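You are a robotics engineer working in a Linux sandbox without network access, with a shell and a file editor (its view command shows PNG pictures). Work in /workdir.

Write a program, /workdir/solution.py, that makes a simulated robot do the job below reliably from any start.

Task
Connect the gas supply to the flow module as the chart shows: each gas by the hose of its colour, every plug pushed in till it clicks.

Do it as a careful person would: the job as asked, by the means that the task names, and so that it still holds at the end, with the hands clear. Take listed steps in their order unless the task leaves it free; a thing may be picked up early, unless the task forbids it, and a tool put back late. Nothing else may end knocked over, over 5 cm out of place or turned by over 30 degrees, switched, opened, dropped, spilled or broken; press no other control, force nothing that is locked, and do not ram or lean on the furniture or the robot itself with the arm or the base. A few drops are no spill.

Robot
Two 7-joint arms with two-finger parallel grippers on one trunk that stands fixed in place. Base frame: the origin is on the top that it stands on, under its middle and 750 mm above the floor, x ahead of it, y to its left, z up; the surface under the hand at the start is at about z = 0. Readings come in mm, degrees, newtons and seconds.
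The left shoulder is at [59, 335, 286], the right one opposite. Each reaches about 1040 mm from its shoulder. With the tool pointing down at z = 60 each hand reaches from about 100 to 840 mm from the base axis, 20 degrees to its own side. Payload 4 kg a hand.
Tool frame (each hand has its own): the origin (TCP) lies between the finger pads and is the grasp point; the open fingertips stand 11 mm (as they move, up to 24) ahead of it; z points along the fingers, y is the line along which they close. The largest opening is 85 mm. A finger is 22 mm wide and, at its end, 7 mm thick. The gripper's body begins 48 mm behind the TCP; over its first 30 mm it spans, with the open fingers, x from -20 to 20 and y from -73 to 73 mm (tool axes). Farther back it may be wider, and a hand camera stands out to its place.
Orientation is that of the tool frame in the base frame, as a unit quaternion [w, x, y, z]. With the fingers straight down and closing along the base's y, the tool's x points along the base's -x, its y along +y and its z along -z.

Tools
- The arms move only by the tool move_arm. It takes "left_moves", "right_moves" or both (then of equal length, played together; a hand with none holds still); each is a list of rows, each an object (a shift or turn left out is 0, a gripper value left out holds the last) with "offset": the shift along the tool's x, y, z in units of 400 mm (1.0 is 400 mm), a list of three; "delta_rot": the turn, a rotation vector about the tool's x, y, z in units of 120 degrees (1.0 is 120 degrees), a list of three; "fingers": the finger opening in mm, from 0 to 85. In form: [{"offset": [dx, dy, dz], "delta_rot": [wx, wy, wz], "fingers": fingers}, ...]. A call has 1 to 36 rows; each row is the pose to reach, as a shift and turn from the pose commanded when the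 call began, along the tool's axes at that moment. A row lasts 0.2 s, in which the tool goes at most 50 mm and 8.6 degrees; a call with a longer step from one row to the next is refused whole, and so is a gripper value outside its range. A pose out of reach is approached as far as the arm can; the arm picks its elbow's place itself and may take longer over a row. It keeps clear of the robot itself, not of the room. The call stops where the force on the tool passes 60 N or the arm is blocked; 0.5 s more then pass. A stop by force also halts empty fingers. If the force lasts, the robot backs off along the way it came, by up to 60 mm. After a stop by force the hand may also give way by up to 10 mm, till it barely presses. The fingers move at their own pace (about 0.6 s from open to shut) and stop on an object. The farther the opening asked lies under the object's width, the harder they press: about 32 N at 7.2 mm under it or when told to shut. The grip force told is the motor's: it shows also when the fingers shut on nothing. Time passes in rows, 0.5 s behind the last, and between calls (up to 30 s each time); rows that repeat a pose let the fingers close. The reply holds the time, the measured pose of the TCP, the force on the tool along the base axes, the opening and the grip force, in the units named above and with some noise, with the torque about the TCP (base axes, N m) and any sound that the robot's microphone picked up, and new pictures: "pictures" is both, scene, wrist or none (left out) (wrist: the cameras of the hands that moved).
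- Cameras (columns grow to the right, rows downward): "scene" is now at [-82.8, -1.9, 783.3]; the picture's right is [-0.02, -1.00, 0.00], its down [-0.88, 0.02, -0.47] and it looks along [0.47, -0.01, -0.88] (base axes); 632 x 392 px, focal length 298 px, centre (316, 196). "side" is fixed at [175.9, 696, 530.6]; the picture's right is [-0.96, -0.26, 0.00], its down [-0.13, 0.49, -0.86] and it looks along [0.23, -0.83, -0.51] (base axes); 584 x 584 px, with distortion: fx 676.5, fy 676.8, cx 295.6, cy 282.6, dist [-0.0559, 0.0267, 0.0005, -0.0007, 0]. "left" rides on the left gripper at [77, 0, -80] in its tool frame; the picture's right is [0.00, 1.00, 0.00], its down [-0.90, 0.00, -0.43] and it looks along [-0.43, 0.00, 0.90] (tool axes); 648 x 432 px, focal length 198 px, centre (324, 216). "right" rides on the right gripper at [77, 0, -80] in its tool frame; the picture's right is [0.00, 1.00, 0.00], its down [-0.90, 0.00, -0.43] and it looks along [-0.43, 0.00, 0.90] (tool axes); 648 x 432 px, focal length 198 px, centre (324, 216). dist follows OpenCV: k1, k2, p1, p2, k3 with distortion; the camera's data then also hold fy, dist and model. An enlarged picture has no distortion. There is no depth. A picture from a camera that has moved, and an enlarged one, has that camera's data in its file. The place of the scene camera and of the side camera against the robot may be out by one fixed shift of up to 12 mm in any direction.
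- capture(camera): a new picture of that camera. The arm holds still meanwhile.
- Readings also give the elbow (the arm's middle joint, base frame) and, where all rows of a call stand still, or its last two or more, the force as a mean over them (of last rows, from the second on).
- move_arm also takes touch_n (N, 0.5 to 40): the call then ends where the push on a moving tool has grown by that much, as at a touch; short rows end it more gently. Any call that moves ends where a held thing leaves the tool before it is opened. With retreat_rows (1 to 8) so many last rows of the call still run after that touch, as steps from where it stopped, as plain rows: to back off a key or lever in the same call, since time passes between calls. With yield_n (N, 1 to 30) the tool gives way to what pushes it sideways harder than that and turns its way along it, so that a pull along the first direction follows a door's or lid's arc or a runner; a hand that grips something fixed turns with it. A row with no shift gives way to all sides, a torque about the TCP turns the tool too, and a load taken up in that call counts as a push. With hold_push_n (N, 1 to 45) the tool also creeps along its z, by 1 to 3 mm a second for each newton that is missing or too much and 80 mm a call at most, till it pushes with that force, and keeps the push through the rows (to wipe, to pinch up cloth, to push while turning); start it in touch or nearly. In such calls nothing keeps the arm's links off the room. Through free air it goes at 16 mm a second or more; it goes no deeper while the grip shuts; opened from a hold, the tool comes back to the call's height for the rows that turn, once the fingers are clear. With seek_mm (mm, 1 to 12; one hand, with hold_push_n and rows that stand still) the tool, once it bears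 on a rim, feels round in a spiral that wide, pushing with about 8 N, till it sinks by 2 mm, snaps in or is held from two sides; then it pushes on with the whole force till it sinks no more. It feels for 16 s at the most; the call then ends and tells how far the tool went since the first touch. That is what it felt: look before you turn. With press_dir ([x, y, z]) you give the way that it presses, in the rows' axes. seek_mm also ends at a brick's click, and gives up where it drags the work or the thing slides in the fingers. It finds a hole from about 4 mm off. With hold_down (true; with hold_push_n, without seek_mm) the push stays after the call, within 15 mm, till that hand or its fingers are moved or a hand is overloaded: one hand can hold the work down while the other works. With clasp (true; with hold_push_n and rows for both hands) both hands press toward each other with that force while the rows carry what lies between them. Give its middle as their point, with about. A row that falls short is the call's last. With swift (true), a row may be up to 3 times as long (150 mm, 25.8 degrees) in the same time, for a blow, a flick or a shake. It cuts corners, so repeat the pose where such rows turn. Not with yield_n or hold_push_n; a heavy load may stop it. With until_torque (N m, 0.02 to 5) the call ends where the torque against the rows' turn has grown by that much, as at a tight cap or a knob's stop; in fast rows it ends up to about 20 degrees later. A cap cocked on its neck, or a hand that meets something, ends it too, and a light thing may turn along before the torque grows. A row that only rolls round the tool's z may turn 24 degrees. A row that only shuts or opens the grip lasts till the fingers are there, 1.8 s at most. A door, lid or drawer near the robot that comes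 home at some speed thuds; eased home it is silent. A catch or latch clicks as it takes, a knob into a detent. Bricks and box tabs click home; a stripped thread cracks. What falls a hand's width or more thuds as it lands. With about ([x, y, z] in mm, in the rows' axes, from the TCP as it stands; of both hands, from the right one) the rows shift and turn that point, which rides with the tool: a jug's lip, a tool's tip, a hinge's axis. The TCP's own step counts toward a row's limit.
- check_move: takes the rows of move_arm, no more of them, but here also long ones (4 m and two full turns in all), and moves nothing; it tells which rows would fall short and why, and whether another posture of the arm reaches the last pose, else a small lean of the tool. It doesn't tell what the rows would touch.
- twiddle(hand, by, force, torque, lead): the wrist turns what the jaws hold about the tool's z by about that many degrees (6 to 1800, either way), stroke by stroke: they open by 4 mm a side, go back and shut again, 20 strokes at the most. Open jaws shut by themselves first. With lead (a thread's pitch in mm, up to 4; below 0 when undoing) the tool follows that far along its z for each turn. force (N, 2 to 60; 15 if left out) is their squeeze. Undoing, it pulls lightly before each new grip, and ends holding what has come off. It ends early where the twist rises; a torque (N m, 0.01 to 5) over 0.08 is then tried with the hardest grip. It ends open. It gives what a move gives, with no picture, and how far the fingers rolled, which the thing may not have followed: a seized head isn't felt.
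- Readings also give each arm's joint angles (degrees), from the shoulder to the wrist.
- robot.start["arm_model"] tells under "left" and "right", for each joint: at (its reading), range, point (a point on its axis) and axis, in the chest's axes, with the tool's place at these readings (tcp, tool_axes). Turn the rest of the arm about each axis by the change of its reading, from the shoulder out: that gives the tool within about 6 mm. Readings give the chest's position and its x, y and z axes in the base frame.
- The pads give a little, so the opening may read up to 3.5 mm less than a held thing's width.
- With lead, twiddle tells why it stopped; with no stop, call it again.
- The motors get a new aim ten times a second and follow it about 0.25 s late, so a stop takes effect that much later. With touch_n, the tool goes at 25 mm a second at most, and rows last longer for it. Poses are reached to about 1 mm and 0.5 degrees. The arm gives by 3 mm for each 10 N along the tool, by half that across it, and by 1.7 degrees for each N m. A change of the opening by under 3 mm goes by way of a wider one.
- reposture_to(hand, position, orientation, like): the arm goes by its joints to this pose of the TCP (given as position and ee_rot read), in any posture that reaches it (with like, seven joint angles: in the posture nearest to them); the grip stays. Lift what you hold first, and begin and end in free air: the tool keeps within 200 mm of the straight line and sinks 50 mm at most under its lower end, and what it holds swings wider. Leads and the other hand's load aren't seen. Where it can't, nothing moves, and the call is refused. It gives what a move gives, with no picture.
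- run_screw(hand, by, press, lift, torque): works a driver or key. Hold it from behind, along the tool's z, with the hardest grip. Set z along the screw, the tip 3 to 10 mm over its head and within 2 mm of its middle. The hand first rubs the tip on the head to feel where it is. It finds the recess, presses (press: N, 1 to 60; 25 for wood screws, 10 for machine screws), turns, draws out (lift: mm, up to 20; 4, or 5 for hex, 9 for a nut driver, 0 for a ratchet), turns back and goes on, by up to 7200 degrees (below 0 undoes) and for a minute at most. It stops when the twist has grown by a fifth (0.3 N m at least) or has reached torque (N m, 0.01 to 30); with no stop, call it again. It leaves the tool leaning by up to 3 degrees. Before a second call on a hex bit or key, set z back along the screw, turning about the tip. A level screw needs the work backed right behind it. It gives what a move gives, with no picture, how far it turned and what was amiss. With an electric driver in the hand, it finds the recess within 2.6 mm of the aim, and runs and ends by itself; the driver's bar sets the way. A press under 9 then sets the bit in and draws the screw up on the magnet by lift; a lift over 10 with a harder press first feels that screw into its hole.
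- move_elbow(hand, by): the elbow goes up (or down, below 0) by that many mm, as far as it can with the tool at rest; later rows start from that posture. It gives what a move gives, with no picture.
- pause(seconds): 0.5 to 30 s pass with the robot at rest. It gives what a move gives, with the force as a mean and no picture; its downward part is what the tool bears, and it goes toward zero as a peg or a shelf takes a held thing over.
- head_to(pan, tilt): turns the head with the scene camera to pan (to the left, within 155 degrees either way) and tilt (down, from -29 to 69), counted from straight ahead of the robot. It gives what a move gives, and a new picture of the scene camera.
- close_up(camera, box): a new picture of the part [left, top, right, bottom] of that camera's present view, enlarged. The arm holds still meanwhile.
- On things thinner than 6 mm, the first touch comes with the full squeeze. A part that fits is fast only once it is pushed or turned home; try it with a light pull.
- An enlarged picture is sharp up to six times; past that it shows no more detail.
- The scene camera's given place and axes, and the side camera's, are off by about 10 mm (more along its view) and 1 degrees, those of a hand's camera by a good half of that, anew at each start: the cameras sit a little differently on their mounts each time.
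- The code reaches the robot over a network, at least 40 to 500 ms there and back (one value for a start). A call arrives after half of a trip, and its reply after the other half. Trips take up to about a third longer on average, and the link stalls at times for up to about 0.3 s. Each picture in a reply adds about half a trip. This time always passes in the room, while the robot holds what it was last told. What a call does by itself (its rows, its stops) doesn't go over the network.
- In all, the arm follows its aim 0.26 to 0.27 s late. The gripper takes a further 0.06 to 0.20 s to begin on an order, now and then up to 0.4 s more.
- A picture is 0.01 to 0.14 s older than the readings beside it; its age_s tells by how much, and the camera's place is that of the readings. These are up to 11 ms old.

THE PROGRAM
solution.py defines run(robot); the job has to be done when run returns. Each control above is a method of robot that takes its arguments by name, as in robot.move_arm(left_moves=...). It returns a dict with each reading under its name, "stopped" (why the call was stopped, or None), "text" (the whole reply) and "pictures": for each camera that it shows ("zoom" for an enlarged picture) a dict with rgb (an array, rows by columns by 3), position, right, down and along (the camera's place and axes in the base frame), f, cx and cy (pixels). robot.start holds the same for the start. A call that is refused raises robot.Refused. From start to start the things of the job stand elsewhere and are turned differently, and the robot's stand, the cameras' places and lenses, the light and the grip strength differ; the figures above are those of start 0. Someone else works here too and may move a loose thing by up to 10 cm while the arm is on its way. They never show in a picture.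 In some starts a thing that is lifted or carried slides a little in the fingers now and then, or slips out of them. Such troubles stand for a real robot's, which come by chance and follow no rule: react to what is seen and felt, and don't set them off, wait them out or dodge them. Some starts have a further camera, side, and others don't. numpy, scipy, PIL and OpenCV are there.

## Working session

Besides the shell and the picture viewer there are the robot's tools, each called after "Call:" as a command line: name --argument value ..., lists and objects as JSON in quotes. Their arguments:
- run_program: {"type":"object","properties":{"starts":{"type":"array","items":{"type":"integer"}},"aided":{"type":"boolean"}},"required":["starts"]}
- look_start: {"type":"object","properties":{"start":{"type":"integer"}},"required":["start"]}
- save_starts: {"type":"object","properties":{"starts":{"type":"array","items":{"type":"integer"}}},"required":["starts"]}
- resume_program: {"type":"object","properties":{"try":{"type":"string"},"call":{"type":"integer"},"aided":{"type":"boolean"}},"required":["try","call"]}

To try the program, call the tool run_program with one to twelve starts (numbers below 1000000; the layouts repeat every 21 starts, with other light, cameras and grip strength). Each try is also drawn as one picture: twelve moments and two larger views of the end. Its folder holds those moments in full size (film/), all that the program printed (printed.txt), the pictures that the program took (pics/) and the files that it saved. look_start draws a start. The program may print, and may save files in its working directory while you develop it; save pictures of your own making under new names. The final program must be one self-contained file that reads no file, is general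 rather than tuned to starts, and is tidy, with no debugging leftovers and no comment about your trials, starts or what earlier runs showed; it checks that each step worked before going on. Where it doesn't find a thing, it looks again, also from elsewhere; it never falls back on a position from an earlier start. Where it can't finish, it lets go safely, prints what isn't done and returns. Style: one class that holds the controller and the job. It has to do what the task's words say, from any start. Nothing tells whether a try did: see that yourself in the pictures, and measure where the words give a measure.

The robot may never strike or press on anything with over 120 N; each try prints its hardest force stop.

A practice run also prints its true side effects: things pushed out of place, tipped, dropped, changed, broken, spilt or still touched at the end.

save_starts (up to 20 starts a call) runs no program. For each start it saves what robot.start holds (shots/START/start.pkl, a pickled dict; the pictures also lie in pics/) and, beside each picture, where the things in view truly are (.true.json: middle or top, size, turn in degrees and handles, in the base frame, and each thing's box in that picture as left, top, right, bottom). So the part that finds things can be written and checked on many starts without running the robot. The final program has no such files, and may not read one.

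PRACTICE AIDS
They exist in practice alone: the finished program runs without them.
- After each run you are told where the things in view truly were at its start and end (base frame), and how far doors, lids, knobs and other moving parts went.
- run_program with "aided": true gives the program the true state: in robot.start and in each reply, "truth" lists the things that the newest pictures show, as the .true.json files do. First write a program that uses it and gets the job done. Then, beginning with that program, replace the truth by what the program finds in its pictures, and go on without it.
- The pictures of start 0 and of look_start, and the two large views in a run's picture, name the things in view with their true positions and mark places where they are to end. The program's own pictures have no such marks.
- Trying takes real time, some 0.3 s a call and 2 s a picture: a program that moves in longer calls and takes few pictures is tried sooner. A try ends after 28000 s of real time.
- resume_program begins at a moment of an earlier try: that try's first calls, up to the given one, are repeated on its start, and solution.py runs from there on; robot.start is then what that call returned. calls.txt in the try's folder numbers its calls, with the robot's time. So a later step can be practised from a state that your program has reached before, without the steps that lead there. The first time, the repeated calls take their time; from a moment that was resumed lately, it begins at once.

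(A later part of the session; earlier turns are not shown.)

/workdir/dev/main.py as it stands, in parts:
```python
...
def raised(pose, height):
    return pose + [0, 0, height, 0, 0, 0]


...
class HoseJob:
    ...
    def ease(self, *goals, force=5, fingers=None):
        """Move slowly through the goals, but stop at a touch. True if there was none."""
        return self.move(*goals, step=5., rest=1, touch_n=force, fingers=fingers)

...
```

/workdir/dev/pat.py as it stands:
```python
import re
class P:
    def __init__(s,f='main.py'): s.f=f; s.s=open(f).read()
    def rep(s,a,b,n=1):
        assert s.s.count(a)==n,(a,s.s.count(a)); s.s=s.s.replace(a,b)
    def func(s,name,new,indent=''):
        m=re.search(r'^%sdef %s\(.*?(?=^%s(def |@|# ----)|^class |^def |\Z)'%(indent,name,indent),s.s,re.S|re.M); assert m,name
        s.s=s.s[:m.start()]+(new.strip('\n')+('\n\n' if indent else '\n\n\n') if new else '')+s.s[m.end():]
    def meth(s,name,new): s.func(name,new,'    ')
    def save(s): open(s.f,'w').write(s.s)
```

```bash
cd /workdir/dev; cp main_v11.py ../solution.py; cut -c1-210 ../runs/034_start3008/log.txt | sed 's/  */ /g' | head -90
```

```text
[1250] INSPECT 0 True [None, 0.2, None, 0.6, None] d001_insp.jpg
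[1260] grip 13.7 z 58.9
[1262] play STOP stopped in row 6 (right hand): the force on the tool changed by as much as was asked; the commanded pose now l heard None {'right': array([-30.5, -0.6, 0.3, 0.2, -0.5, -0. ])} {'right
[1264] play STOP stopped in row 7 (right hand): the force on the tool changed by as much as was asked; the commanded pose now l heard None {'right': array([-31.9, -0.1, 0.1, 0.2, -0.1, -0. ])} {'right
[1264] home False [ 404.8 -266.9 59.3 0.6 7.5 -0.4] [-1.3, 0.0, -0.6] 13.7
[1267] PRESS (1, 4) 1.600000000000004
[1267] INSPECT 1 False [0.6, None, None, None, 1.6] d002_insp.jpg
[1272] NEXT seated 4 loose 6 blue at [399.7 183.7] yaw 37 sc 1.48 -> (0, 2) right reach 150 pose [258.6 133.8 23.6 5.1 0. 0. ] open 12 cost 9.78 run 0 d003_map.jpg
[1280] refined blue at [399.7 183.7] yaw 37 sc 1.48 -> (0, 2) right reach 150 pose [258.8 131.8 23.6 5.1 0. 0. ] open 12 cost 9.77 run 0 d004_near.jpg
[1285] play STOP stopped in row 9 (right hand): the force on the tool changed by as much as was asked; the commanded pose now l heard None {'right': array([-2.2, 0.1, 0. , -0.1, 0.1, 0.3])} {'right': [-0
[1285] ease [-2.2 0.1 0. ]
[1286] grip 2.1 z 24.6
[1286] take True
[1301] play STOP stopped in row 9 (right hand): the force on the tool changed by as much as was asked; the commanded pose now l heard None {'right': array([ 1.9, -1.4, 2.8, 0.1, 0.2, -0.2])} {'right': [0.
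[1301] ease [ 1.9 -1.4 2.8]
[1301] LAID [155.5 -50. 27.9 55.2 0.2 -0.2]
[1315] NEXT seated 4 loose 6 brown at [338.3 20.1] yaw 58 sc 1.65 -> (1, 1) left reach 0 pose [337. 18. 24.9 58.2 8. 0. ] open 25 cost 0.39 run 0 d005_map.jpg
[1329] refined brown at [338.5 20.4] yaw 57 sc 1.60 -> (1, 1) left reach 0 pose [337.2 18.3 24.9 57. 8. 0. ] open 25 cost 0.00 run 0 d006_near.jpg
[1337] grip 13.7 z 25.0
[1337] take True
[1342] hold [ 0.5 -1.6 18.4 8.5] exp [ 0.7 0. 18.1 7.7] w 13.7
[1350] hold [ 0.5 -1.7 18.4 7.5] exp [ 0.5 -1.6 18.4 8.5] w 13.7
[1356] play STOP stopped in row 2 (left hand): it sank and bears again, or is held from two sides; the commanded pose is now th heard snap {'left': array([14.3, -2. , 1.7, -0.3, -2.1, 0.6])} {'left': [-2.2
[1356] push True 4 [10.0, -0.4, 1.0] [ 405. -128.9 59.5 -0.2 5.5 0.4]
[1358] play STOP stopped in row 6 (left hand): the force on the tool changed by as much as was asked; the commanded pose now li heard None {'left': array([-31.9, -0.1, 0.2, 0.1, -0.5, 0.2])} {'left':
[1358] home True [ 405.1 -129. 59.7 -0.1 5. 0.6] [-0.8, -1.0, -0.3] 13.7
[1358] INSERT brown (1, 1) True
[1365] NEXT seated 5 loose 5 red at [216.7 -24.9] yaw -43 sc 1.57 -> (1, 3) left reach 0 pose [214.9 -23.2 24.9 -43.2 8. 0. ] open 25 cost 0.15 run 0 d007_map.jpg
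[1373] refined red at [215.4 -24.2] yaw -45 sc 1.55 -> (1, 3) left reach 0 pose [213.6 -22.5 24.9 -45. 8. 0. ] open 25 cost 0.01 run 0 d008_near.jpg
[1379] grip 14.2 z 26.8
[1379] take True
[1384] hold [ 0.5 -1.7 20.1 8.8] exp [ 2. -0. 19.7 8.4] w 14.2
[1398] hold [ 0.8 -1.7 19.6 8.2] exp [ 0.5 -1.7 20.1 8.8] w 13.6
[1407] play STOP stopped in row 2 (left hand): it sank and bears again, or is held from two sides; the commanded pose is now th heard snap {'left': array([15.2, -2.9, 4.3, -0.1, -3.2, 0.3])} {'left': [-1.0
[1407] push True 4 [14.6, -2.1, 4.4] [ 405.6 -221.1 61.3 -0.3 4.9 0.7]
[1408] play STOP stopped in row 6 (left hand): the force on the tool changed by as much as was asked; the commanded pose now li heard None {'left': array([-31.8, -0.1, 0.1, -0. , -0.5, 0.3])} {'left':
[1408] home True [ 405.8 -221.2 61.4 -0.3 4.5 1. ] [-0.2, 0.3, -0.3] 13.6
[1408] INSERT red (1, 3) True
[1415] NEXT seated 6 loose 4 brown at [275.9 159.5] yaw -10 sc 1.47 -> (0, 0) right reach 0 pose [273.4 159.9 24.9 -9.6 8. 0. ] open 25 cost 0.23 run 0 d009_map.jpg
[1430] refined brown at [276.7 158.8] yaw -13 sc 1.48 -> (0, 0) right reach 0 pose [274.2 159.3 24.9 -13.2 8. 0. ] open 25 cost 0.01 run 0 d010_near.jpg
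[1437] grip 14.0 z 26.3
[1437] take True
[1443] hold [ 2.1 -1.2 18.4 6.2] exp [ 1. -0. 19.3 7.6] w 14.0
[1452] hold [ 2.3 -1.1 18.3 6.2] exp [ 2.1 -1.2 18.4 6.2] w 14.0
[1457] play STOP stopped in row 2 (right hand): it sank and bears again, or is held from two sides; the commanded pose is now t heard snap {'right': array([18.2, 1.2, 0.6, 0. , -2.8, -0.7])} {'right': [-2
[1457] push True 4 [9.5, 0.3, 0.9] [408.3 247.5 60.1 -0.2 3.4 -0.6]
[1459] play STOP stopped in row 7 (right hand): the force on the tool changed by as much as was asked; the commanded pose now l heard None {'right': array([-31.9, -0. , 0.1, 0.5, -0.2, -0.6])} {'right
[1459] home True [408.4 247.5 60.2 0.3 3.2 -1.2] [-1.0, -0.6, 0.0] 13.4
[1459] INSERT brown (0, 0) True
[1466] NEXT seated 7 loose 3 blue at [313.1 67.9] yaw 44 sc 1.60 -> (0, 2) right reach 0 pose [311.3 66.2 24.9 43.8 8. 0. ] open 20 cost 4.84 run 0 d011_map.jpg
[1478] refined blue at [311.9 66.7] yaw 45 sc 1.61 -> (0, 2) right reach 0 pose [310.2 64.9 24.9 45. 8. 0. ] open 20 cost 4.06 run 0 d012_near.jpg
[1482] play STOP stopped in row 8 (right hand): the force on the tool changed by as much as was asked; the commanded pose now l heard None {'right': array([-1.7, -0.5, 2.9, 0.1, 0.1, 0.4])} {'right': [0.
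[1482] ease [-1.7 -0.5 2.9]
[1484] grip 13.6 z 28.8
[1484] take True
[1500] play STOP stopped in row 15 (right hand): the force on the tool changed by as much as was asked; the commanded pose now heard None {'right': array([ 0.7, -0.7, 3.1, -0.3, -0.1, -0.1])} {'right': [0.
[1500] ease [ 0.7 -0.7 3.1]
[1500] LAID [220.9 91.5 29.5 44.7 7.9 -0.1]
[1512] NEXT seated 7 loose 3 blue at [241.1 110.9] yaw 67 sc 1.65 -> (0, 2) left reach 0 pose [240.1 108.6 24.9 67.2 8. 0. ] open 25 cost 1.22 run 0 d013_map.jpg
[1526] refined blue at [240.8 111.7] yaw 67 sc 1.59 -> (0, 2) left reach 0 pose [239.9 109.3 24.9 67.2 8. 0. ] open 25 cost 0.80 run 0 d014_near.jpg
[1532] grip 14.1 z 25.1
[1532] take True
[1538] hold [-0.8 -1.6 18.7 9.4] exp [ 0.2 -0. 18.3 8. ] w 13.6
[1546] hold [-0.4 -1.7 18.1 9.4] exp [-0.8 -1.6 18.7 9.4] w 13.6
[1552] play STOP stopped in row 2 (left hand): it sank and bears again, or is held from two sides; the commanded pose is now th heard snap {'left': array([16. , -1.3, 1.1, -0.6, -1.8, 0. ])} {'left': [-2.0
[1552] push True 4 [9.8, 0.0, 0.8] [403.4 155.5 59.6 -0.8 7.5 0.1]
[1553] play STOP stopped in row 5 (left hand): the force on the tool changed by as much as was asked; the commanded pose now li heard None {'left': array([-32. , 0. , 0. , -0.2, -0.2, 0.1])} {'left':
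[1553] home True [403.4 155.5 59.6 -1. 7.2 0.2] [-1.5, -0.1, -0.9] 13.6
[1553] INSERT blue (0, 2) True
[1561] NEXT seated 8 loose 2 yellow at [115.7 -25.5] yaw -173 sc 1.58 -> (0, 4) right reach 0 pose [ 118.1 -24.8 24.9 -162.8 8. 0. ] open 30 cost 0.82 run 0 d015_map.jpg
[1580] refined yellow at [115.9 -26.9] yaw -176 sc 1.63 -> (0, 4) right reach 0 pose [ 118.3 -26.3 24.9 -166.4 8. 0. ] open 30 cost 0.15 run 0 d016_near.jpg
[1585] play STOP stopped in row 9 (right hand): the force on the tool changed by as much as was asked; the commanded pose now l heard None {'right': array([ 2.4, -0.3, -1. , -0.2, 0.1, -0. ])} {'right': [-0
[1585] ease [ 2.4 -0.3 -1. ]
[1587] grip 14.2 z 24.9
[1587] take True
[1592] hold [-5.4 -1.1 19.4 5.1] exp [-2.2 -0. 18.4 8.1] w 13.5
[1604] hold [-5.1 -1.1 19.2 5.3] exp [-5.4 -1.1 19.4 5.1] w 14.1
[1610] play STOP stopped in row 2 (right hand): it sank and bears again, or is held from two sides; the commanded pose is now t heard snap {'right': array([16.9, 0.7, 2.3, -0.1, -2.5, -1. ])} {'right': [-0
[1610] push True 4 [10.2, 0.2, 0.9] [401.4 63.7 60.7 0.1 3. -0.8]
[1612] play STOP stopped in row 6 (right hand): the force on the tool changed by as much as was asked; the commanded pose now l heard None {'right': array([-32. , -0. , 0. , 0.2, -0.2, -0.3])} {'right
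[1612] home True [401.4 63.7 60.7 0.4 2.7 -1.2] [-0.4, -0.8, -0.1] 13.5
[1612] INSERT yellow (0, 4) True
[1619] NEXT seated 9 loose 1 yellow at [224.7 -19.9] yaw -169 sc 1.62 -> (1, 2) right reach 0 pose [ 227.2 -19.4 24.9 -169.2 8. 0. ] open 25 cost 2.02 run 30 d017_map.jpg
[1632] refined yellow at [225.4 -20.6] yaw -171 sc 1.66 -> (1, 2) right reach 0 pose [ 227.9 -20.3 24.9 -171. 8. 0. ] open 25 cost 0.01 run 0 d018_near.jpg
[1638] grip 14.2 z 25.1
[1638] take True
[1644] hold [-5.3 -1.1 18.9 8.4] exp [-1.4 -0. 18.5 7.8] w 14.2
[1655] hold [-4.6 -1.1 18.2 8.4] exp [-5.3 -1.1 18.9 8.4] w 14.2
[1661] play STOP stopped in row 2 (right hand): it sank and bears again, or is held from two sides; the commanded pose is now t heard snap {'right': array([17.2, 0.5, 1.7, -0.2, -2.5, -0.1])} {'right': [-1
[1661] push True 4 [9.7, 0.0, 0.9] [ 401.4 -174.7 59.7 0. 5.8 -0.1]
```

```bash
cd /workdir/dev; python - <<'E'
from pat import P
p=P()
p.rep("MOST_STEPS = 90","MOST_STEPS = 110")
p.rep('''        if not self.ease(raised(landing, 1)''','''        if not self.ease(raised(landing, 1)''')
p.save()
E
diff main_v11.py main.py | grep '^>' ; python -m pyflakes main.py 2>/dev/null; awk 'length>120' main.py | wc -l; cat t9.py | head -30
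```

```text
> MOST_STEPS = 110
> def hose_near(top, colour, point):
>     """A short stretch of hose beside a point [x, y, z, yaw], in order along that yaw; empty if no hose is there."""
>     offsets = np.arange(-14, 14.5, .5)
>     places = point[:3] + np.outer(offsets, heading(point[3] + 90))
>     tint = sample(top, top.tint[colour], places[:, None] + np.outer(np.arange(-9, 10), heading(point[3]))).mean(1)
>     match = ndimage.gaussian_filter1d(tint, 3) - np.abs(offsets) / 80
>     if match.max() < .2:
>         return np.zeros((0, 4))
>     back, on = (trace_hose(top, stand_in(colour, places[match.argmax()] + HOSE_START * heading(yaw), yaw), 8)
>                 for yaw in (point[3], point[3] + 180))
>     return np.vstack([back[:0:-1] + [0, 0, 0, 180], on])
> 
> 
>     index, skew, flip, tilt, gape, side = grid(range(len(drags)), np.arange(-56, 57, 14), [0, 180], [0, 8, 16],
>                                                [12, 17, 24], [-1, 0, 1]).T
>     starts, aside = np.array([drag.start for drag in drags]), side * (gape / 2 - 5)
>     places = starts[:, :3] + aside[:, None] * heading(starts[:, 3] + 90)
>     costs = (2 + np.array([drag.cost for drag in drags]) + (skew / 50) ** 2 + tilt / 24 + np.abs(aside) / 12
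>              + np.clip(20 - gape, 0, None) / 20)
>     return SimpleNamespace(pinch=True, place=places, pose=touching(places, starts[:, 3] + skew + flip, tilt),
>                            cost=costs, opening=openings, run=0 * places, drag=drags)
>     """For each grip, a cost for what lies under and between the fingers where they come down, and in their way.
> 
>     A hose that lies flat on the bench needs the most room, as fingers that stand on anything shut above it.
>     Yet a pinch that misses does little harm, so its cost levels off.
>     """
>     flat = np.interp(grips.place[:, 2], [HOSE_RADIUS, 2.2 * HOSE_RADIUS], [1, 0])
>     costs = (landing + ploughed + 3.5 * on_own + 4 * on_others) * (1 + flat)
>     return 8 * np.log1p(costs / 8) if grips.pinch else costs
>         The more often a plug has been tried in vain, the farther it is to move. Where its hose passes under
>         a connected one, only as much counts as is drawn out from there.
>         covered = np.flatnonzero(sample(top, hanging, hose[:, :3], 100.) < 1.5)
>             moved = np.linalg.norm(chains[-1] - plug.centre, axis=1)
>             for last in covered[covered < k][-1:]:
>                 out = track[-1] - hose[last, :3]
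>                 onward = np.abs(wrap(bearing(out) - hose[last, 3])) < 110
>                 moved = np.minimum(moved, onward * np.linalg.norm(out, axis=1) - 5 * (k - last))
>                      + 10 * np.clip(1 - moved / least_move, 0, 1.2) + lengths / 250 + k / 30
>                      + self.off_work_area(track[-1]) / 15
>             height = 40 if crosses[best] else 20 if sample(top, room, track[:, best], 100.).min() < 13 else 5
>             drags.append(SimpleNamespace(start=hose[k], end=track[-1, best], height=height, cost=costs[best],
>                                          turn=wrap(bearing(chains[0, best] - chains[1, best]) - hose[k, 3])))
>         plugs.sort(key=lambda plug: np.linalg.norm(plug.centre - grip.plug.centre) + 100 * (plug.colour != colour))
>         found = plugs and plugs[0].colour == colour and np.linalg.norm(plugs[0].centre - grip.plug.centre) < 35
>         plug = plugs.pop(0) if found else grip.plug
>         if grip.pinch:
>             hose = hose_near(top, colour, grip.drag.start)
>             drags = [SimpleNamespace(**{**vars(grip.drag), 'start': point}) for point in hose
>                      if np.linalg.norm(point[:3] - grip.place) < 22 and np.linalg.norm(point[:3] - plug.centre) > 32]
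>             if not drags:
>                 return None
>             grips = hose_grips(drags)
>             grips.cost[np.abs(wrap(grips.pose[:, 3] - grip.pose[3])) > 75] = np.inf
>         elif found:
>             hose, grips = trace_hose(top, plug, 11), sleeve_grips(plug)
>         else:
>         closer = self.cheapest(top, surroundings(top, plug, hose, plugs), grips, plug, grip.socket, [self.hand])
>         return closer if closer.cost < max(grip.cost + 1 + 2 * grip.pinch, 3.5) + len(self.tried[colour]) else None
>         if self.aim[self.hand][2] - pose[2] > (5.5 if grip.pinch else 7.5):
>         places = grip.place + np.outer(shares, grip.drag.end - grip.place)
>         costs = 10 * (1 - shares) + np.abs(turns - grip.drag.turn) / 80
0
# dry run of handle() with a dummy robot
from t8 import *
for run,n in (('014_start0',43),('014_start5',9)):
    j,top=load(run,n); g=j.next_grip(top,j.loose_plugs(top)); j.hand=g.hand; j.aim[g.hand]=raised(g.pose,110)
    def play(paths,**k):
        for h,pp in paths.items(): j.aim[h]=pp[-1]
        print('   play',pp[-1],len(pp),k); return True
    j.play=play; j.bring=lambda *a:True; j.in_reach=lambda *a:True; j.map_round=lambda *a:top; j._top=top
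    j.reading=dict(j.reading); j.reading[g.hand+'_grip_width']=3 if g.pinch else 14; j.grip=lambda: j.width; j.hold_seen=lambda *a:None
    t=time.time(); j.handle(top,g); print(time.time()-t)
j.reading[g.hand+'_ft_force']=[9,0,0]; j.rise_free()
```

```bash
cd /workdir/dev; cp main.py main_v12.py; cp main.py ../solution.py; python t9.py 2>&1 | grep -v play | cut -c1-150 | tail
```

```text
[0]  refined yellow at [241.2 -20.5] yaw 87 sc 1.49 -> (0, 4) left reach 108 pose [ 228.9 -128.1   23.6   78.     0.     0. ] open 24 cost 5.68 run 0 
[0]  take True
[0]  LAID [  84.  -166.9   25.1   18.     0.     0. ]
0.812366247177124
[0] NEXT seated 2 loose 8 brown at [296.9  58.1] yaw 114 sc 1.52 -> (1, 1) left reach 0 pose [297.9  55.8  24.9 114.    8.    0. ] open 20 cost 1.23 r
[0]  refined brown at [296.9  58.1] yaw 114 sc 1.52 -> (1, 1) left reach 0 pose [297.9  55.8  24.9 114.    8.    0. ] open 20 cost 0.85 run 18 /tmp/d0
[0]  take True
[0]  LAID [320.   21.5  26.4  90.    8.    0. ]
0.9041037559509277
[0]  ROSE [275.8   0.5 120.  -10.    0.    0. ]
```

Call:
run_program --starts '[3014,3015,3016,3017,3018,3019,3020,3021,3022,3024,3029,3031]'

```text
start 3014: the program ran to its end; ended at 922 s after 449 calls; force stops 0; side effects: none; picture: runs/035_start3014/film.png
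truly, at the start (base frame, mm): brown hose middle [297.0, -210.0, 6.0]; brown hose plug middle [216.0, -71.0, 7.0], turned 21.0 degrees; brown hose plug middle [255.0, -57.0, 7.0], turned -160.0 degrees; red hose middle [306.0, 241.0, 5.0]; red hose plug middle [350.0, 82.0, 7.0], turned -161.0 degrees; red hose plug middle [388.0, 100.0, 7.0], turned 22.0 degrees; blue hose middle [231.0, -291.0, 3.0]; blue hose plug middle [293.0, -140.0, 7.0], turned -29.0 degrees; blue hose plug middle [328.0, -160.0, 7.0], turned 150.0 degrees; green hose middle [322.0, 125.0, 4.0]; green hose plug middle [324.0, 2.0, 7.0], turned 44.0 degrees; green hose plug middle [369.0, -53.0, 7.0], turned 2.0 degrees; yellow hose middle [257.0, 222.0, 4.0]; yellow hose plug middle [193.0, 71.0, 7.0], turned -20.0 degrees; yellow hose plug middle [231.0, 60.0, 7.0], turned -11.0 degrees
truly, at the end (base frame, mm): brown hose middle [298.0, 32.0, 21.0]; brown hose plug middle [413.0, 247.0, 40.0], turned -92.0 degrees; brown hose plug middle [413.0, -129.0, 40.0], turned 90.0 degrees; red hose middle [308.0, -3.0, 17.0]; red hose plug middle [413.0, -221.0, 40.0], turned -145.0 degrees; red hose plug middle [413.0, 201.0, 40.0], turned 103.0 degrees; blue hose middle [317.0, -9.0, 23.0]; blue hose plug middle [413.0, -83.0, 40.0], turned 93.0 degrees; blue hose plug middle [412.0, 155.0, 40.0], turned -89.0 degrees; green hose middle [334.0, -74.0, 18.0]; green hose plug middle [413.0, 109.0, 40.0], turned -91.0 degrees; green hose plug middle [413.0, -267.0, 40.0], turned 92.0 degrees; yellow hose middle [288.0, -42.0, 21.0]; yellow hose plug middle [413.0, 63.0, 40.0], turned -68.0 degrees; yellow hose plug middle [413.0, -175.0, 41.0], turned -22.0 degrees; red banded collection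 tube middle [358.0, -565.0, 48.0], turned -90.0 degrees
All five hoses are connected.

start 3015: the program ran to its end; ended at 819 s after 404 calls; force stops 0; side effects: none; picture: runs/035_start3015/film.png
truly, at the start (base frame, mm): brown hose middle [235.0, -372.0, 3.0]; brown hose plug middle [216.0, -209.0, 7.0], turned 0.0 degrees; brown hose plug middle [257.0, -209.0, 7.0], turned 177.0 degrees; red hose middle [327.0, 194.0, 4.0]; red hose plug middle [350.0, 24.0, 7.0], turned 14.0 degrees; red hose plug middle [381.0, 50.0, 7.0], turned 6.0 degrees; blue hose middle [368.0, -242.0, 3.0]; blue hose plug middle [330.0, -83.0, 7.0], turned 6.0 degrees; blue hose plug middle [370.0, -78.0, 7.0], turned -174.0 degrees; green hose middle [278.0, 196.0, 3.0]; green hose plug middle [246.0, 35.0, 7.0], turned 177.0 degrees; green hose plug middle [286.0, 33.0, 7.0], turned -175.0 degrees; yellow hose middle [233.0, 269.0, 3.0]; yellow hose plug middle [195.0, 110.0, 7.0], turned 173.0 degrees; yellow hose plug middle [235.0, 106.0, 7.0], turned 173.0 degrees
truly, at the end (base frame, mm): brown hose middle [292.0, 44.0, 24.0]; brown hose plug middle [413.0, 247.0, 40.0], turned -89.0 degrees; brown hose plug middle [413.0, -129.0, 40.0], turned 29.0 degrees; red hose middle [319.0, -11.0, 20.0]; red hose plug middle [413.0, -221.0, 40.0], turned 89.0 degrees; red hose plug middle [413.0, 201.0, 40.0], turned 105.0 degrees; blue hose middle [296.0, -1.0, 20.0]; blue hose plug middle [413.0, -83.0, 40.0], turned 79.0 degrees; blue hose plug middle [413.0, 155.0, 40.0], turned -85.0 degrees; green hose middle [302.0, -54.0, 26.0]; green hose plug middle [413.0, 109.0, 40.0], turned 80.0 degrees; green hose plug middle [413.0, -266.0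, 40.0], turned -78.0 degrees; yellow hose middle [281.0, -54.0, 17.0]; yellow hose plug middle [413.0, 63.0, 40.0], turned -91.0 degrees; yellow hose plug middle [413.0, -175.0, 40.0], turned -90.0 degrees; red banded collection tube middle [358.0, -565.0, 48.0], turned -90.0 degrees
All five hoses are connected.

start 3016: the program ran to its end; ended at 794 s after 344 calls; force stops 0; side effects: none; picture: runs/035_start3016/film.png
truly, at the start (base frame, mm): brown hose middle [280.0, -224.0, 3.0]; brown hose plug middle [217.0, -73.0, 7.0], turned 16.0 degrees; brown hose plug middle [257.0, -62.0, 7.0], turned -167.0 degrees; red hose middle [343.0, 238.0, 4.0]; red hose plug middle [351.0, 75.0, 7.0], turned 6.0 degrees; red hose plug middle [391.0, 81.0, 7.0], turned 10.0 degrees; blue hose middle [375.0, -216.0, 3.0]; blue hose plug middle [317.0, -69.0, 7.0], turned 23.0 degrees; blue hose plug middle [356.0, -53.0, 7.0], turned -158.0 degrees; green hose middle [288.0, 278.0, 3.0]; green hose plug middle [255.0, 113.0, 7.0], turned 173.0 degrees; green hose plug middle [295.0, 120.0, 7.0], turned -172.0 degrees; yellow hose middle [217.0, 190.0, 3.0]; yellow hose plug middle [171.0, 33.0, 7.0], turned 170.0 degrees; yellow hose plug middle [210.0, 26.0, 7.0], turned 170.0 degrees
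truly, at the end (base frame, mm): brown hose middle [309.0, 50.0, 24.0]; brown hose plug middle [413.0, -129.0, 40.0], turned -93.0 degrees; brown hose plug middle [413.0, 247.0, 40.0], turned -92.0 degrees; red hose middle [297.0, -12.0, 17.0]; red hose plug middle [413.0, -221.0, 40.0], turned -102.0 degrees; red hose plug middle [413.0, 201.0, 40.0], turned 93.0 degrees; blue hose middle [275.0, 45.0, 16.0]; blue hose plug middle [413.0, 155.0, 40.0], turned -90.0 degrees; blue hose plug middle [413.0, -83.0, 40.0], turned 85.0 degrees; green hose middle [298.0, -49.0, 17.0]; green hose plug middle [413.0, -267.0, 40.0], turned 81.0 degrees; green hose plug middle [413.0, 109.0, 40.0], turned 89.0 degrees; yellow hose middle [291.0, -63.0, 21.0]; yellow hose plug middle [412.0, 64.0, 40.0], turned 96.0 degrees; yellow hose plug middle [413.0, -175.0, 41.0], turned 79.0 degrees; red banded collection tube middle [358.0, -565.0, 48.0], turned -90.0 degrees
All five hoses are connected.

start 3017: the program ran to its end; ended at 863 s after 385 calls; force stops 0; side effects: none; picture: runs/035_start3017/film.png
truly, at the start (base frame, mm): brown hose middle [196.0, -190.0, 3.0]; brown hose plug middle [200.0, -26.0, 7.0], turned -9.0 degrees; brown hose plug middle [241.0, -32.0, 7.0], turned 169.0 degrees; red hose middle [357.0, 243.0, 3.0]; red hose plug middle [340.0, 79.0, 7.0], turned -179.0 degrees; red hose plug middle [381.0, 80.0, 7.0], turned 2.0 degrees; blue hose middle [272.0, -341.0, 3.0]; blue hose plug middle [343.0, -193.0, 7.0], turned -33.0 degrees; blue hose plug middle [377.0, -215.0, 7.0], turned 147.0 degrees; green hose middle [287.0, 273.0, 3.0]; green hose plug middle [260.0, 112.0, 7.0], turned -2.0 degrees; green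 hose plug middle [300.0, 110.0, 7.0], turned 176.0 degrees; yellow hose middle [203.0, 268.0, 3.0]; yellow hose plug middle [182.0, 105.0, 7.0], turned 180.0 degrees; yellow hose plug middle [222.0, 105.0, 7.0], turned 179.0 degrees
truly, at the end (base frame, mm): brown hose middle [314.0, 53.0, 27.0]; brown hose plug middle [413.0, -129.0, 40.0], turned -88.0 degrees; brown hose plug middle [413.0, 247.0, 40.0], turned -91.0 degrees; red hose middle [307.0, 2.0, 14.0]; red hose plug middle [413.0, -221.0, 40.0], turned -91.0 degrees; red hose plug middle [413.0, 201.0, 40.0], turned -94.0 degrees; blue hose middle [300.0, 11.0, 18.0]; blue hose plug middle [413.0, 155.0, 40.0], turned -88.0 degrees; blue hose plug middle [413.0, -83.0, 40.0], turned -88.0 degrees; green hose middle [286.0, -72.0, 19.0]; green hose plug middle [413.0, -267.0, 40.0], turned 93.0 degrees; green hose plug middle [413.0, 109.0, 40.0], turned 90.0 degrees; yellow hose middle [283.0, -50.0, 22.0]; yellow hose plug middle [413.0, 63.0, 40.0], turned -90.0 degrees; yellow hose plug middle [413.0, -175.0, 40.0], turned 90.0 degrees; red banded collection tube middle [358.0, -565.0, 48.0], turned -90.0 degrees
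All five hoses are connected.

start 3018: the program ran to its end; ended at 720 s after 362 calls; force stops 0; side effects: none; picture: runs/035_start3018/film.png
truly, at the start (base frame, mm): brown hose middle [195.0, -271.0, 3.0]; brown hose plug middle [197.0, -107.0, 7.0], turned -8.0 degrees; brown hose plug middle [237.0, -113.0, 7.0], turned 170.0 degrees; red hose middle [318.0, 222.0, 3.0]; red hose plug middle [349.0, 61.0, 7.0], turned 10.0 degrees; red hose plug middle [383.0, 73.0, 7.0], turned -167.0 degrees; blue hose middle [354.0, -279.0, 3.0]; blue hose plug middle [339.0, -125.0, 7.0], turned 15.0 degrees; blue hose plug middle [378.0, -115.0, 7.0], turned -165.0 degrees; green hose middle [253.0, 113.0, 4.0]; green hose plug middle [319.0, -35.0, 7.0], turned 27.0 degrees; green hose plug middle [355.0, -17.0, 7.0], turned -155.0 degrees; yellow hose middle [268.0, 142.0, 5.0]; yellow hose plug middle [194.0, -9.0, 7.0], turned -20.0 degrees; yellow hose plug middle [230.0, -12.0, 7.0], turned -19.0 degrees; green banded collection tube middle [396.0, -565.0, 48.0], turned -90.0 degrees
truly, at the end (base frame, mm): brown hose middle [325.0, 86.0, 35.0]; brown hose plug middle [413.0, -129.0, 40.0], turned 91.0 degrees; brown hose plug middle [413.0, 247.0, 40.0], turned 163.0 degrees; red hose middle [326.0, -14.0, 20.0]; red hose plug middle [413.0, -221.0, 40.0], turned -92.0 degrees; red hose plug middle [413.0, 201.0, 40.0], turned -92.0 degrees; blue hose middle [352.0, 52.0, 32.0]; blue hose plug middle [413.0, -83.0, 40.0], turned 90.0 degrees; blue hose plug middle [413.0, 155.0, 40.0], turned 91.0 degrees; green hose middle [338.0, -49.0, 24.0]; green hose plug middle [413.0, -267.0, 40.0], turned -92.0 degrees; green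 hose plug middle [413.0, 109.0, 40.0], turned 94.0 degrees; yellow hose middle [331.0, 14.0, 23.0]; yellow hose plug middle [413.0, -175.0, 40.0], turned 88.0 degrees; yellow hose plug middle [413.0, 63.0, 40.0], turned -85.0 degrees; red banded collection tube middle [358.0, -565.0, 48.0], turned -90.0 degrees
All five hoses are connected.

start 3019: the program ran to its end; ended at 721 s after 353 calls; force stops 0; side effects: none; picture: runs/035_start3019/film.png
truly, at the start (base frame, mm): brown hose middle [200.0, -267.0, 3.0]; brown hose plug middle [194.0, -103.0, 7.0], turned -5.0 degrees; brown hose plug middle [234.0, -107.0, 7.0], turned 173.0 degrees; red hose middle [321.0, 227.0, 3.0]; red hose plug middle [351.0, 68.0, 7.0], turned 9.0 degrees; red hose plug middle [389.0, 76.0, 7.0], turned 20.0 degrees; blue hose middle [358.0, -260.0, 3.0]; blue hose plug middle [349.0, -96.0, 7.0], turned -4.0 degrees; blue hose plug middle [389.0, -99.0, 7.0], turned 176.0 degrees; green hose middle [265.0, 143.0, 4.0]; green hose plug middle [234.0, -23.0, 7.0], turned -5.0 degrees; green hose plug middle [272.0, -16.0, 7.0], turned -3.0 degrees; yellow hose middle [65.0, 148.0, 3.0]; yellow hose plug middle [78.0, -15.0, 7.0], turned -169.0 degrees; yellow hose plug middle [117.0, -7.0, 7.0], turned -169.0 degrees
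truly, at the end (base frame, mm): brown hose middle [286.0, 50.0, 16.0]; brown hose plug middle [413.0, 247.0, 40.0], turned 100.0 degrees; brown hose plug middle [413.0, -129.0, 40.0], turned 92.0 degrees; red hose middle [305.0, -5.0, 17.0]; red hose plug middle [413.0, -221.0, 40.0], turned 91.0 degrees; red hose plug middle [413.0, 201.0, 40.0], turned -92.0 degrees; blue hose middle [286.0, 21.0, 18.0]; blue hose plug middle [413.0, -83.0, 40.0], turned -87.0 degrees; blue hose plug middle [413.0, 155.0, 40.0], turned 90.0 degrees; green hose middle [306.0, -55.0, 22.0]; green hose plug middle [413.0, -267.0, 40.0], turned 88.0 degrees; green hose plug middle [413.0, 109.0, 40.0], turned -89.0 degrees; yellow hose middle [263.0, -39.0, 18.0]; yellow hose plug middle [413.0, -175.0, 40.0], turned -58.0 degrees; yellow hose plug middle [413.0, 63.0, 40.0], turned 103.0 degrees; red banded collection tube middle [358.0, -565.0, 48.0], turned -90.0 degrees
All five hoses are connected.

start 3020: the program ran to its end; ended at 909 s after 399 calls; force stops 0; side effects: none; picture: runs/035_start3020/film.png
truly, at the start (base frame, mm): brown hose middle [246.0, -262.0, 5.0]; brown hose plug middle [162.0, -123.0, 7.0], turned 15.0 degrees; brown hose plug middle [203.0, -102.0, 7.0], turned -152.0 degrees; red hose middle [389.0, 246.0, 3.0]; red hose plug middle [354.0, 85.0, 7.0], turned 175.0 degrees; red hose plug middle [394.0, 82.0, 7.0], turned -5.0 degrees; blue hose middle [271.0, -178.0, 3.0]; blue hose plug middle [333.0, -25.0, 7.0], turned 150.0 degrees; blue hose plug middle [367.0, -47.0, 7.0], turned 152.0 degrees; green hose middle [289.0, 240.0, 3.0]; green hose plug middle [260.0, 79.0, 7.0], turned -3.0 degrees; green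 hose plug middle [299.0, 77.0, 7.0], turned 175.0 degrees; yellow hose middle [145.0, 144.0, 3.0]; yellow hose plug middle [135.0, -20.0, 7.0], turned -177.0 degrees; yellow hose plug middle [175.0, -17.0, 7.0], turned -177.0 degrees
truly, at the end (base frame, mm): brown hose middle [310.0, 58.0, 19.0]; brown hose plug middle [413.0, -129.0, 40.0], turned -95.0 degrees; brown hose plug middle [413.0, 247.0, 40.0], turned -102.0 degrees; red hose middle [303.0, -22.0, 16.0]; red hose plug middle [413.0, -220.0, 40.0], turned 89.0 degrees; red hose plug middle [413.0, 201.0, 40.0], turned 96.0 degrees; blue hose middle [376.0, -65.0, 35.0]; blue hose plug middle [413.0, 154.0, 40.0], turned -86.0 degrees; blue hose plug middle [413.0, -83.0, 40.0], turned -83.0 degrees; green hose middle [290.0, -70.0, 14.0]; green hose plug middle [413.0, -267.0, 40.0], turned 84.0 degrees; green hose plug middle [413.0, 109.0, 40.0], turned -81.0 degrees; yellow hose middle [263.0, -53.0, 16.0]; yellow hose plug middle [413.0, -175.0, 40.0], turned -83.0 degrees; yellow hose plug middle [413.0, 63.0, 40.0], turned -97.0 degrees; red banded collection tube middle [358.0, -565.0, 48.0], turned -90.0 degrees
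All five hoses are connected.

start 3021: the program ran to its end; ended at 817 s after 388 calls; force stops 0; side effects: none; picture: runs/035_start3021/film.png
truly, at the start (base frame, mm): brown hose middle [335.0, -328.0, 4.0]; brown hose plug middle [323.0, -167.0, 7.0], turned 169.0 degrees; brown hose plug middle [364.0, -164.0, 7.0], turned 179.0 degrees; red hose middle [377.0, 205.0, 3.0]; red hose plug middle [342.0, 45.0, 7.0], turned 175.0 degrees; red hose plug middle [382.0, 42.0, 7.0], turned -5.0 degrees; blue hose middle [315.0, -221.0, 3.0]; blue hose plug middle [315.0, -53.0, 7.0], turned -7.0 degrees; blue hose plug middle [354.0, -67.0, 7.0], turned 175.0 degrees; green hose middle [128.0, 76.0, 13.0]; green hose plug middle [185.0, -75.0, 7.0], turned 32.0 degrees; green hose plug middle [220.0, -58.0, 7.0], turned 28.0 degrees; yellow hose middle [84.0, 143.0, 4.0]; yellow hose plug middle [114.0, -20.0, 7.0], turned 26.0 degrees; yellow hose plug middle [152.0, -2.0, 7.0], turned -10.0 degrees; green banded collection tube middle [396.0, -565.0, 48.0], turned -90.0 degrees
truly, at the end (base frame, mm): brown hose middle [290.0, 64.0, 17.0]; brown hose plug middle [413.0, 247.0, 40.0], turned -89.0 degrees; brown hose plug middle [413.0, -129.0, 40.0], turned 89.0 degrees; red hose middle [300.0, -9.0, 22.0]; red hose plug middle [413.0, -221.0, 40.0], turned -69.0 degrees; red hose plug middle [413.0, 201.0, 40.0], turned 67.0 degrees; blue hose middle [321.0, 44.0, 25.0]; blue hose plug middle [413.0, -83.0, 40.0], turned -90.0 degrees; blue hose plug middle [413.0, 155.0, 40.0], turned -92.0 degrees; green hose middle [297.0, -78.0, 25.0]; green hose plug middle [413.0, -267.0, 40.0], turned 91.0 degrees; green hose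 plug middle [413.0, 109.0, 40.0], turned -90.0 degrees; yellow hose middle [263.0, -57.0, 18.0]; yellow hose plug middle [413.0, -175.0, 40.0], turned 96.0 degrees; yellow hose plug middle [413.0, 63.0, 40.0], turned 76.0 degrees; red banded collection tube middle [358.0, -565.0, 48.0], turned -90.0 degrees
All five hoses are connected.

start 3022: the program ran to its end; ended at 780 s after 359 calls; force stops 0; side effects: none; picture: runs/035_start3022/film.png
truly, at the start (base frame, mm): brown hose middle [224.0, -302.0, 3.0]; brown hose plug middle [207.0, -139.0, 7.0], turned -1.0 degrees; brown hose plug middle [247.0, -139.0, 7.0], turned 177.0 degrees; red hose middle [428.0, 151.0, 4.0]; red hose plug middle [424.0, 2.0, 7.0], turned 163.0 degrees; red hose plug middle [463.0, -10.0, 7.0], turned -14.0 degrees; blue hose middle [321.0, -287.0, 3.0]; blue hose plug middle [332.0, -123.0, 7.0], turned -11.0 degrees; blue hose plug middle [371.0, -131.0, 7.0], turned 169.0 degrees; green hose middle [367.0, 120.0, 3.0]; green hose plug middle [289.0, -25.0, 7.0], turned -21.0 degrees; green hose plug middle [326.0, -39.0, 7.0], turned 157.0 degrees; yellow hose middle [48.0, 80.0, 3.0]; yellow hose plug middle [118.0, -68.0, 7.0], turned -148.0 degrees; yellow hose plug middle [152.0, -47.0, 7.0], turned -148.0 degrees
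truly, at the end (base frame, mm): brown hose middle [357.0, 58.0, 23.0]; brown hose plug middle [463.0, -129.0, 40.0], turned 89.0 degrees; brown hose plug middle [463.0, 247.0, 40.0], turned -93.0 degrees; red hose middle [345.0, -20.0, 20.0]; red hose plug middle [463.0, -221.0, 40.0], turned -90.0 degrees; red hose plug middle [463.0, 201.0, 40.0], turned 92.0 degrees; blue hose middle [315.0, 20.0, 14.0]; blue hose plug middle [463.0, 155.0, 40.0], turned -90.0 degrees; blue hose plug middle [463.0, -83.0, 40.0], turned -91.0 degrees; green hose middle [341.0, -69.0, 15.0]; green hose plug middle [463.0, -267.0, 40.0], turned -90.0 degrees; green hose plug middle [463.0, 109.0, 40.0], turned 90.0 degrees; yellow hose middle [313.0, -51.0, 18.0]; yellow hose plug middle [463.0, -175.0, 40.0], turned -83.0 degrees; yellow hose plug middle [463.0, 63.0, 40.0], turned -40.0 degrees; purple banded collection tube middle [370.0, -565.0, 48.0], turned -90.0 degrees
All five hoses are connected.

start 3024: the program ran to its end; ended at 870 s after 393 calls; force stops 0; side effects: none; picture: runs/035_start3024/film.png
truly, at the start (base frame, mm): brown hose middle [336.0, -364.0, 4.0]; brown hose plug middle [326.0, -201.0, 7.0], turned -58.0 degrees; brown hose plug middle [369.0, -202.0, 7.0], turned -30.0 degrees; red hose middle [369.0, 268.0, 3.0]; red hose plug middle [338.0, 107.0, 7.0], turned -3.0 degrees; red hose plug middle [378.0, 104.0, 7.0], turned -3.0 degrees; blue hose middle [336.0, -249.0, 3.0]; blue hose plug middle [275.0, -98.0, 7.0], turned 11.0 degrees; blue hose plug middle [314.0, -85.0, 7.0], turned 16.0 degrees; green hose middle [327.0, 100.0, 4.0]; green hose plug middle [373.0, -22.0, 7.0], turned -19.0 degrees;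 green hose plug middle [409.0, -35.0, 7.0], turned 160.0 degrees; yellow hose middle [221.0, 110.0, 3.0]; yellow hose plug middle [152.0, -38.0, 7.0], turned 162.0 degrees; yellow hose plug middle [190.0, -50.0, 7.0], turned 162.0 degrees
truly, at the end (base frame, mm): brown hose middle [294.0, 37.0, 20.0]; brown hose plug middle [413.0, 247.0, 40.0], turned -97.0 degrees; brown hose plug middle [413.0, -129.0, 40.0], turned -88.0 degrees; red hose middle [298.0, -8.0, 19.0]; red hose plug middle [413.0, -221.0, 40.0], turned -91.0 degrees; red hose plug middle [413.0, 201.0, 40.0], turned -93.0 degrees; blue hose middle [270.0, 24.0, 13.0]; blue hose plug middle [413.0, 155.0, 40.0], turned 91.0 degrees; blue hose plug middle [413.0, -83.0, 40.0], turned -88.0 degrees; green hose middle [304.0, -89.0, 14.0]; green hose plug middle [413.0, -267.0, 40.0], turned -100.0 degrees; green hose plug middle [413.0, 109.0, 40.0], turned 113.0 degrees; yellow hose middle [273.0, -18.0, 19.0]; yellow hose plug middle [413.0, -175.0, 40.0], turned 89.0 degrees; yellow hose plug middle [413.0, 63.0, 40.0], turned 91.0 degrees; red banded collection tube middle [358.0, -565.0, 48.0], turned -90.0 degrees
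All five hoses are connected.

start 3029: the program ran to its end; ended at 919 s after 464 calls; force stops 0; side effects: none; picture: runs/035_start3029/film.png
truly, at the start (base frame, mm): brown hose middle [310.0, -173.0, 3.0]; brown hose plug middle [210.0, -43.0, 7.0], turned 30.0 degrees; brown hose plug middle [246.0, -22.0, 7.0], turned -152.0 degrees; red hose middle [356.0, 232.0, 3.0]; red hose plug middle [352.0, 72.0, 7.0], turned 4.0 degrees; red hose plug middle [394.0, 69.0, 7.0], turned 7.0 degrees; blue hose middle [370.0, -199.0, 4.0]; blue hose plug middle [320.0, -46.0, 7.0], turned 13.0 degrees; blue hose plug middle [362.0, -36.0, 7.0], turned -167.0 degrees; green hose middle [268.0, 234.0, 5.0]; green hose plug middle [267.0, 68.0, 7.0], turned -179.0 degrees; green hose plug middle [308.0, 78.0, 7.0], turned -172.0 degrees; yellow hose middle [264.0, 225.0, 5.0]; yellow hose plug middle [170.0, 88.0, 7.0], turned 153.0 degrees; yellow hose plug middle [209.0, 74.0, 7.0], turned 153.0 degrees
truly, at the end (base frame, mm): brown hose middle [312.0, 49.0, 22.0]; brown hose plug middle [413.0, 247.0, 40.0], turned 90.0 degrees; brown hose plug middle [413.0, -129.0, 40.0], turned 92.0 degrees; red hose middle [369.0, -5.0, 25.0]; red hose plug middle [413.0, 201.0, 40.0], turned -99.0 degrees; red hose plug middle [413.0, -220.0, 40.0], turned 90.0 degrees; blue hose middle [263.0, 43.0, 20.0]; blue hose plug middle [413.0, 155.0, 40.0], turned -87.0 degrees; blue hose plug middle [413.0, -83.0, 40.0], turned -76.0 degrees; green hose middle [284.0, -77.0, 17.0]; green hose plug middle [413.0, -267.0, 40.0], turned 91.0 degrees; green hose plug middle [413.0, 109.0, 40.0], turned 95.0 degrees; yellow hose middle [326.0, -5.0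, 25.0]; yellow hose plug middle [413.0, -175.0, 40.0], turned -90.0 degrees; yellow hose plug middle [413.0, 63.0, 40.0], turned -91.0 degrees; red banded collection tube middle [358.0, -565.0, 48.0], turned -90.0 degrees
All five hoses are connected.

start 3031: the simulator could not run this start; take another
```

View /workdir/runs/035_start3029/film.png

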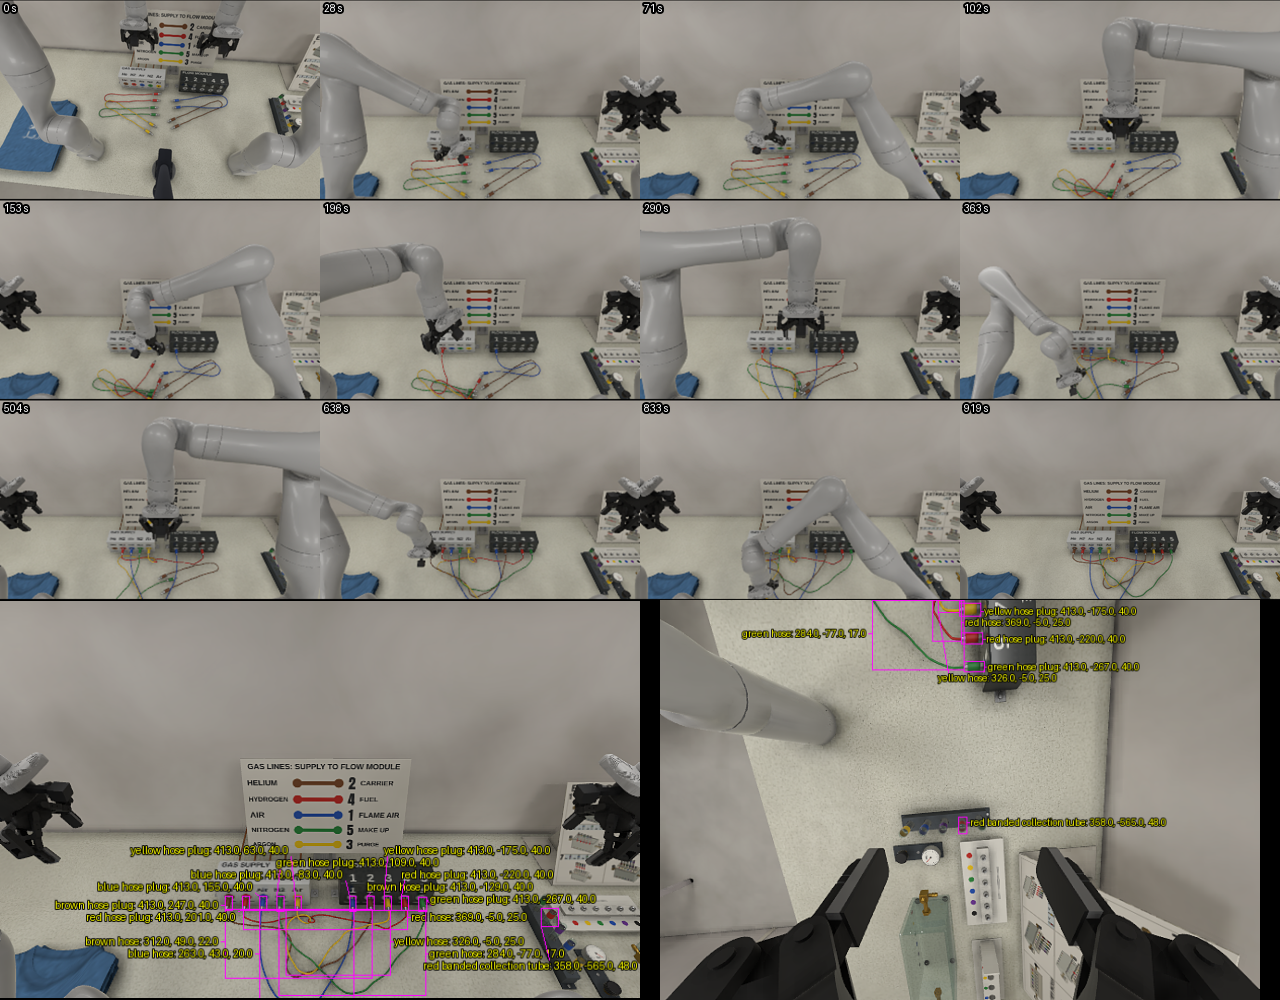

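```bash
cd /workdir/dev; cat > cnt.py <<'E'
# per try: what each step came to, from the pattern of calls
import sys,glob,re,collections
for d in sorted(glob.glob(f'../runs/{sys.argv[1]}_start*')):
    L=[l.split() for l in open(d+'/calls.txt') if l[0].isdigit()]
    s=''.join({'move_arm':'m','reposture_to':'R','close_up':'C','check_move':'k','pause':''}.get(l[3],'?') for l in L)
    c=collections.Counter()
    for st in s.split('CCCC')[1:]:
        if 'k' not in st: c['looked only']+=1; continue
        body=st.split('k',1)[1].split('R')[0]; n=body.count('C')
        c['carried' if n>=2 else 'lifted, laid down' if n==1 else 'drag or missed grip']+=1
    print(d[-4:],dict(c))
E
python cnt.py 035; cmp main_v12.py ../solution.py && echo same
```

```text
3014 {'carried': 11, 'drag or missed grip': 5, 'lifted, laid down': 1}
3015 {'carried': 10, 'drag or missed grip': 6}
3016 {'carried': 10, 'drag or missed grip': 3}
3017 {'carried': 10, 'drag or missed grip': 4, 'looked only': 2}
3018 {'carried': 10, 'drag or missed grip': 4}
3019 {'carried': 10, 'drag or missed grip': 3}
3020 {'drag or missed grip': 6, 'carried': 10}
3021 {'drag or missed grip': 6, 'carried': 10, 'looked only': 1}
3022 {'drag or missed grip': 4, 'carried': 10}
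3024 {'drag or missed grip': 4, 'carried': 10, 'lifted, laid down': 1}
3029 {'drag or missed grip': 8, 'carried': 10}
same
```

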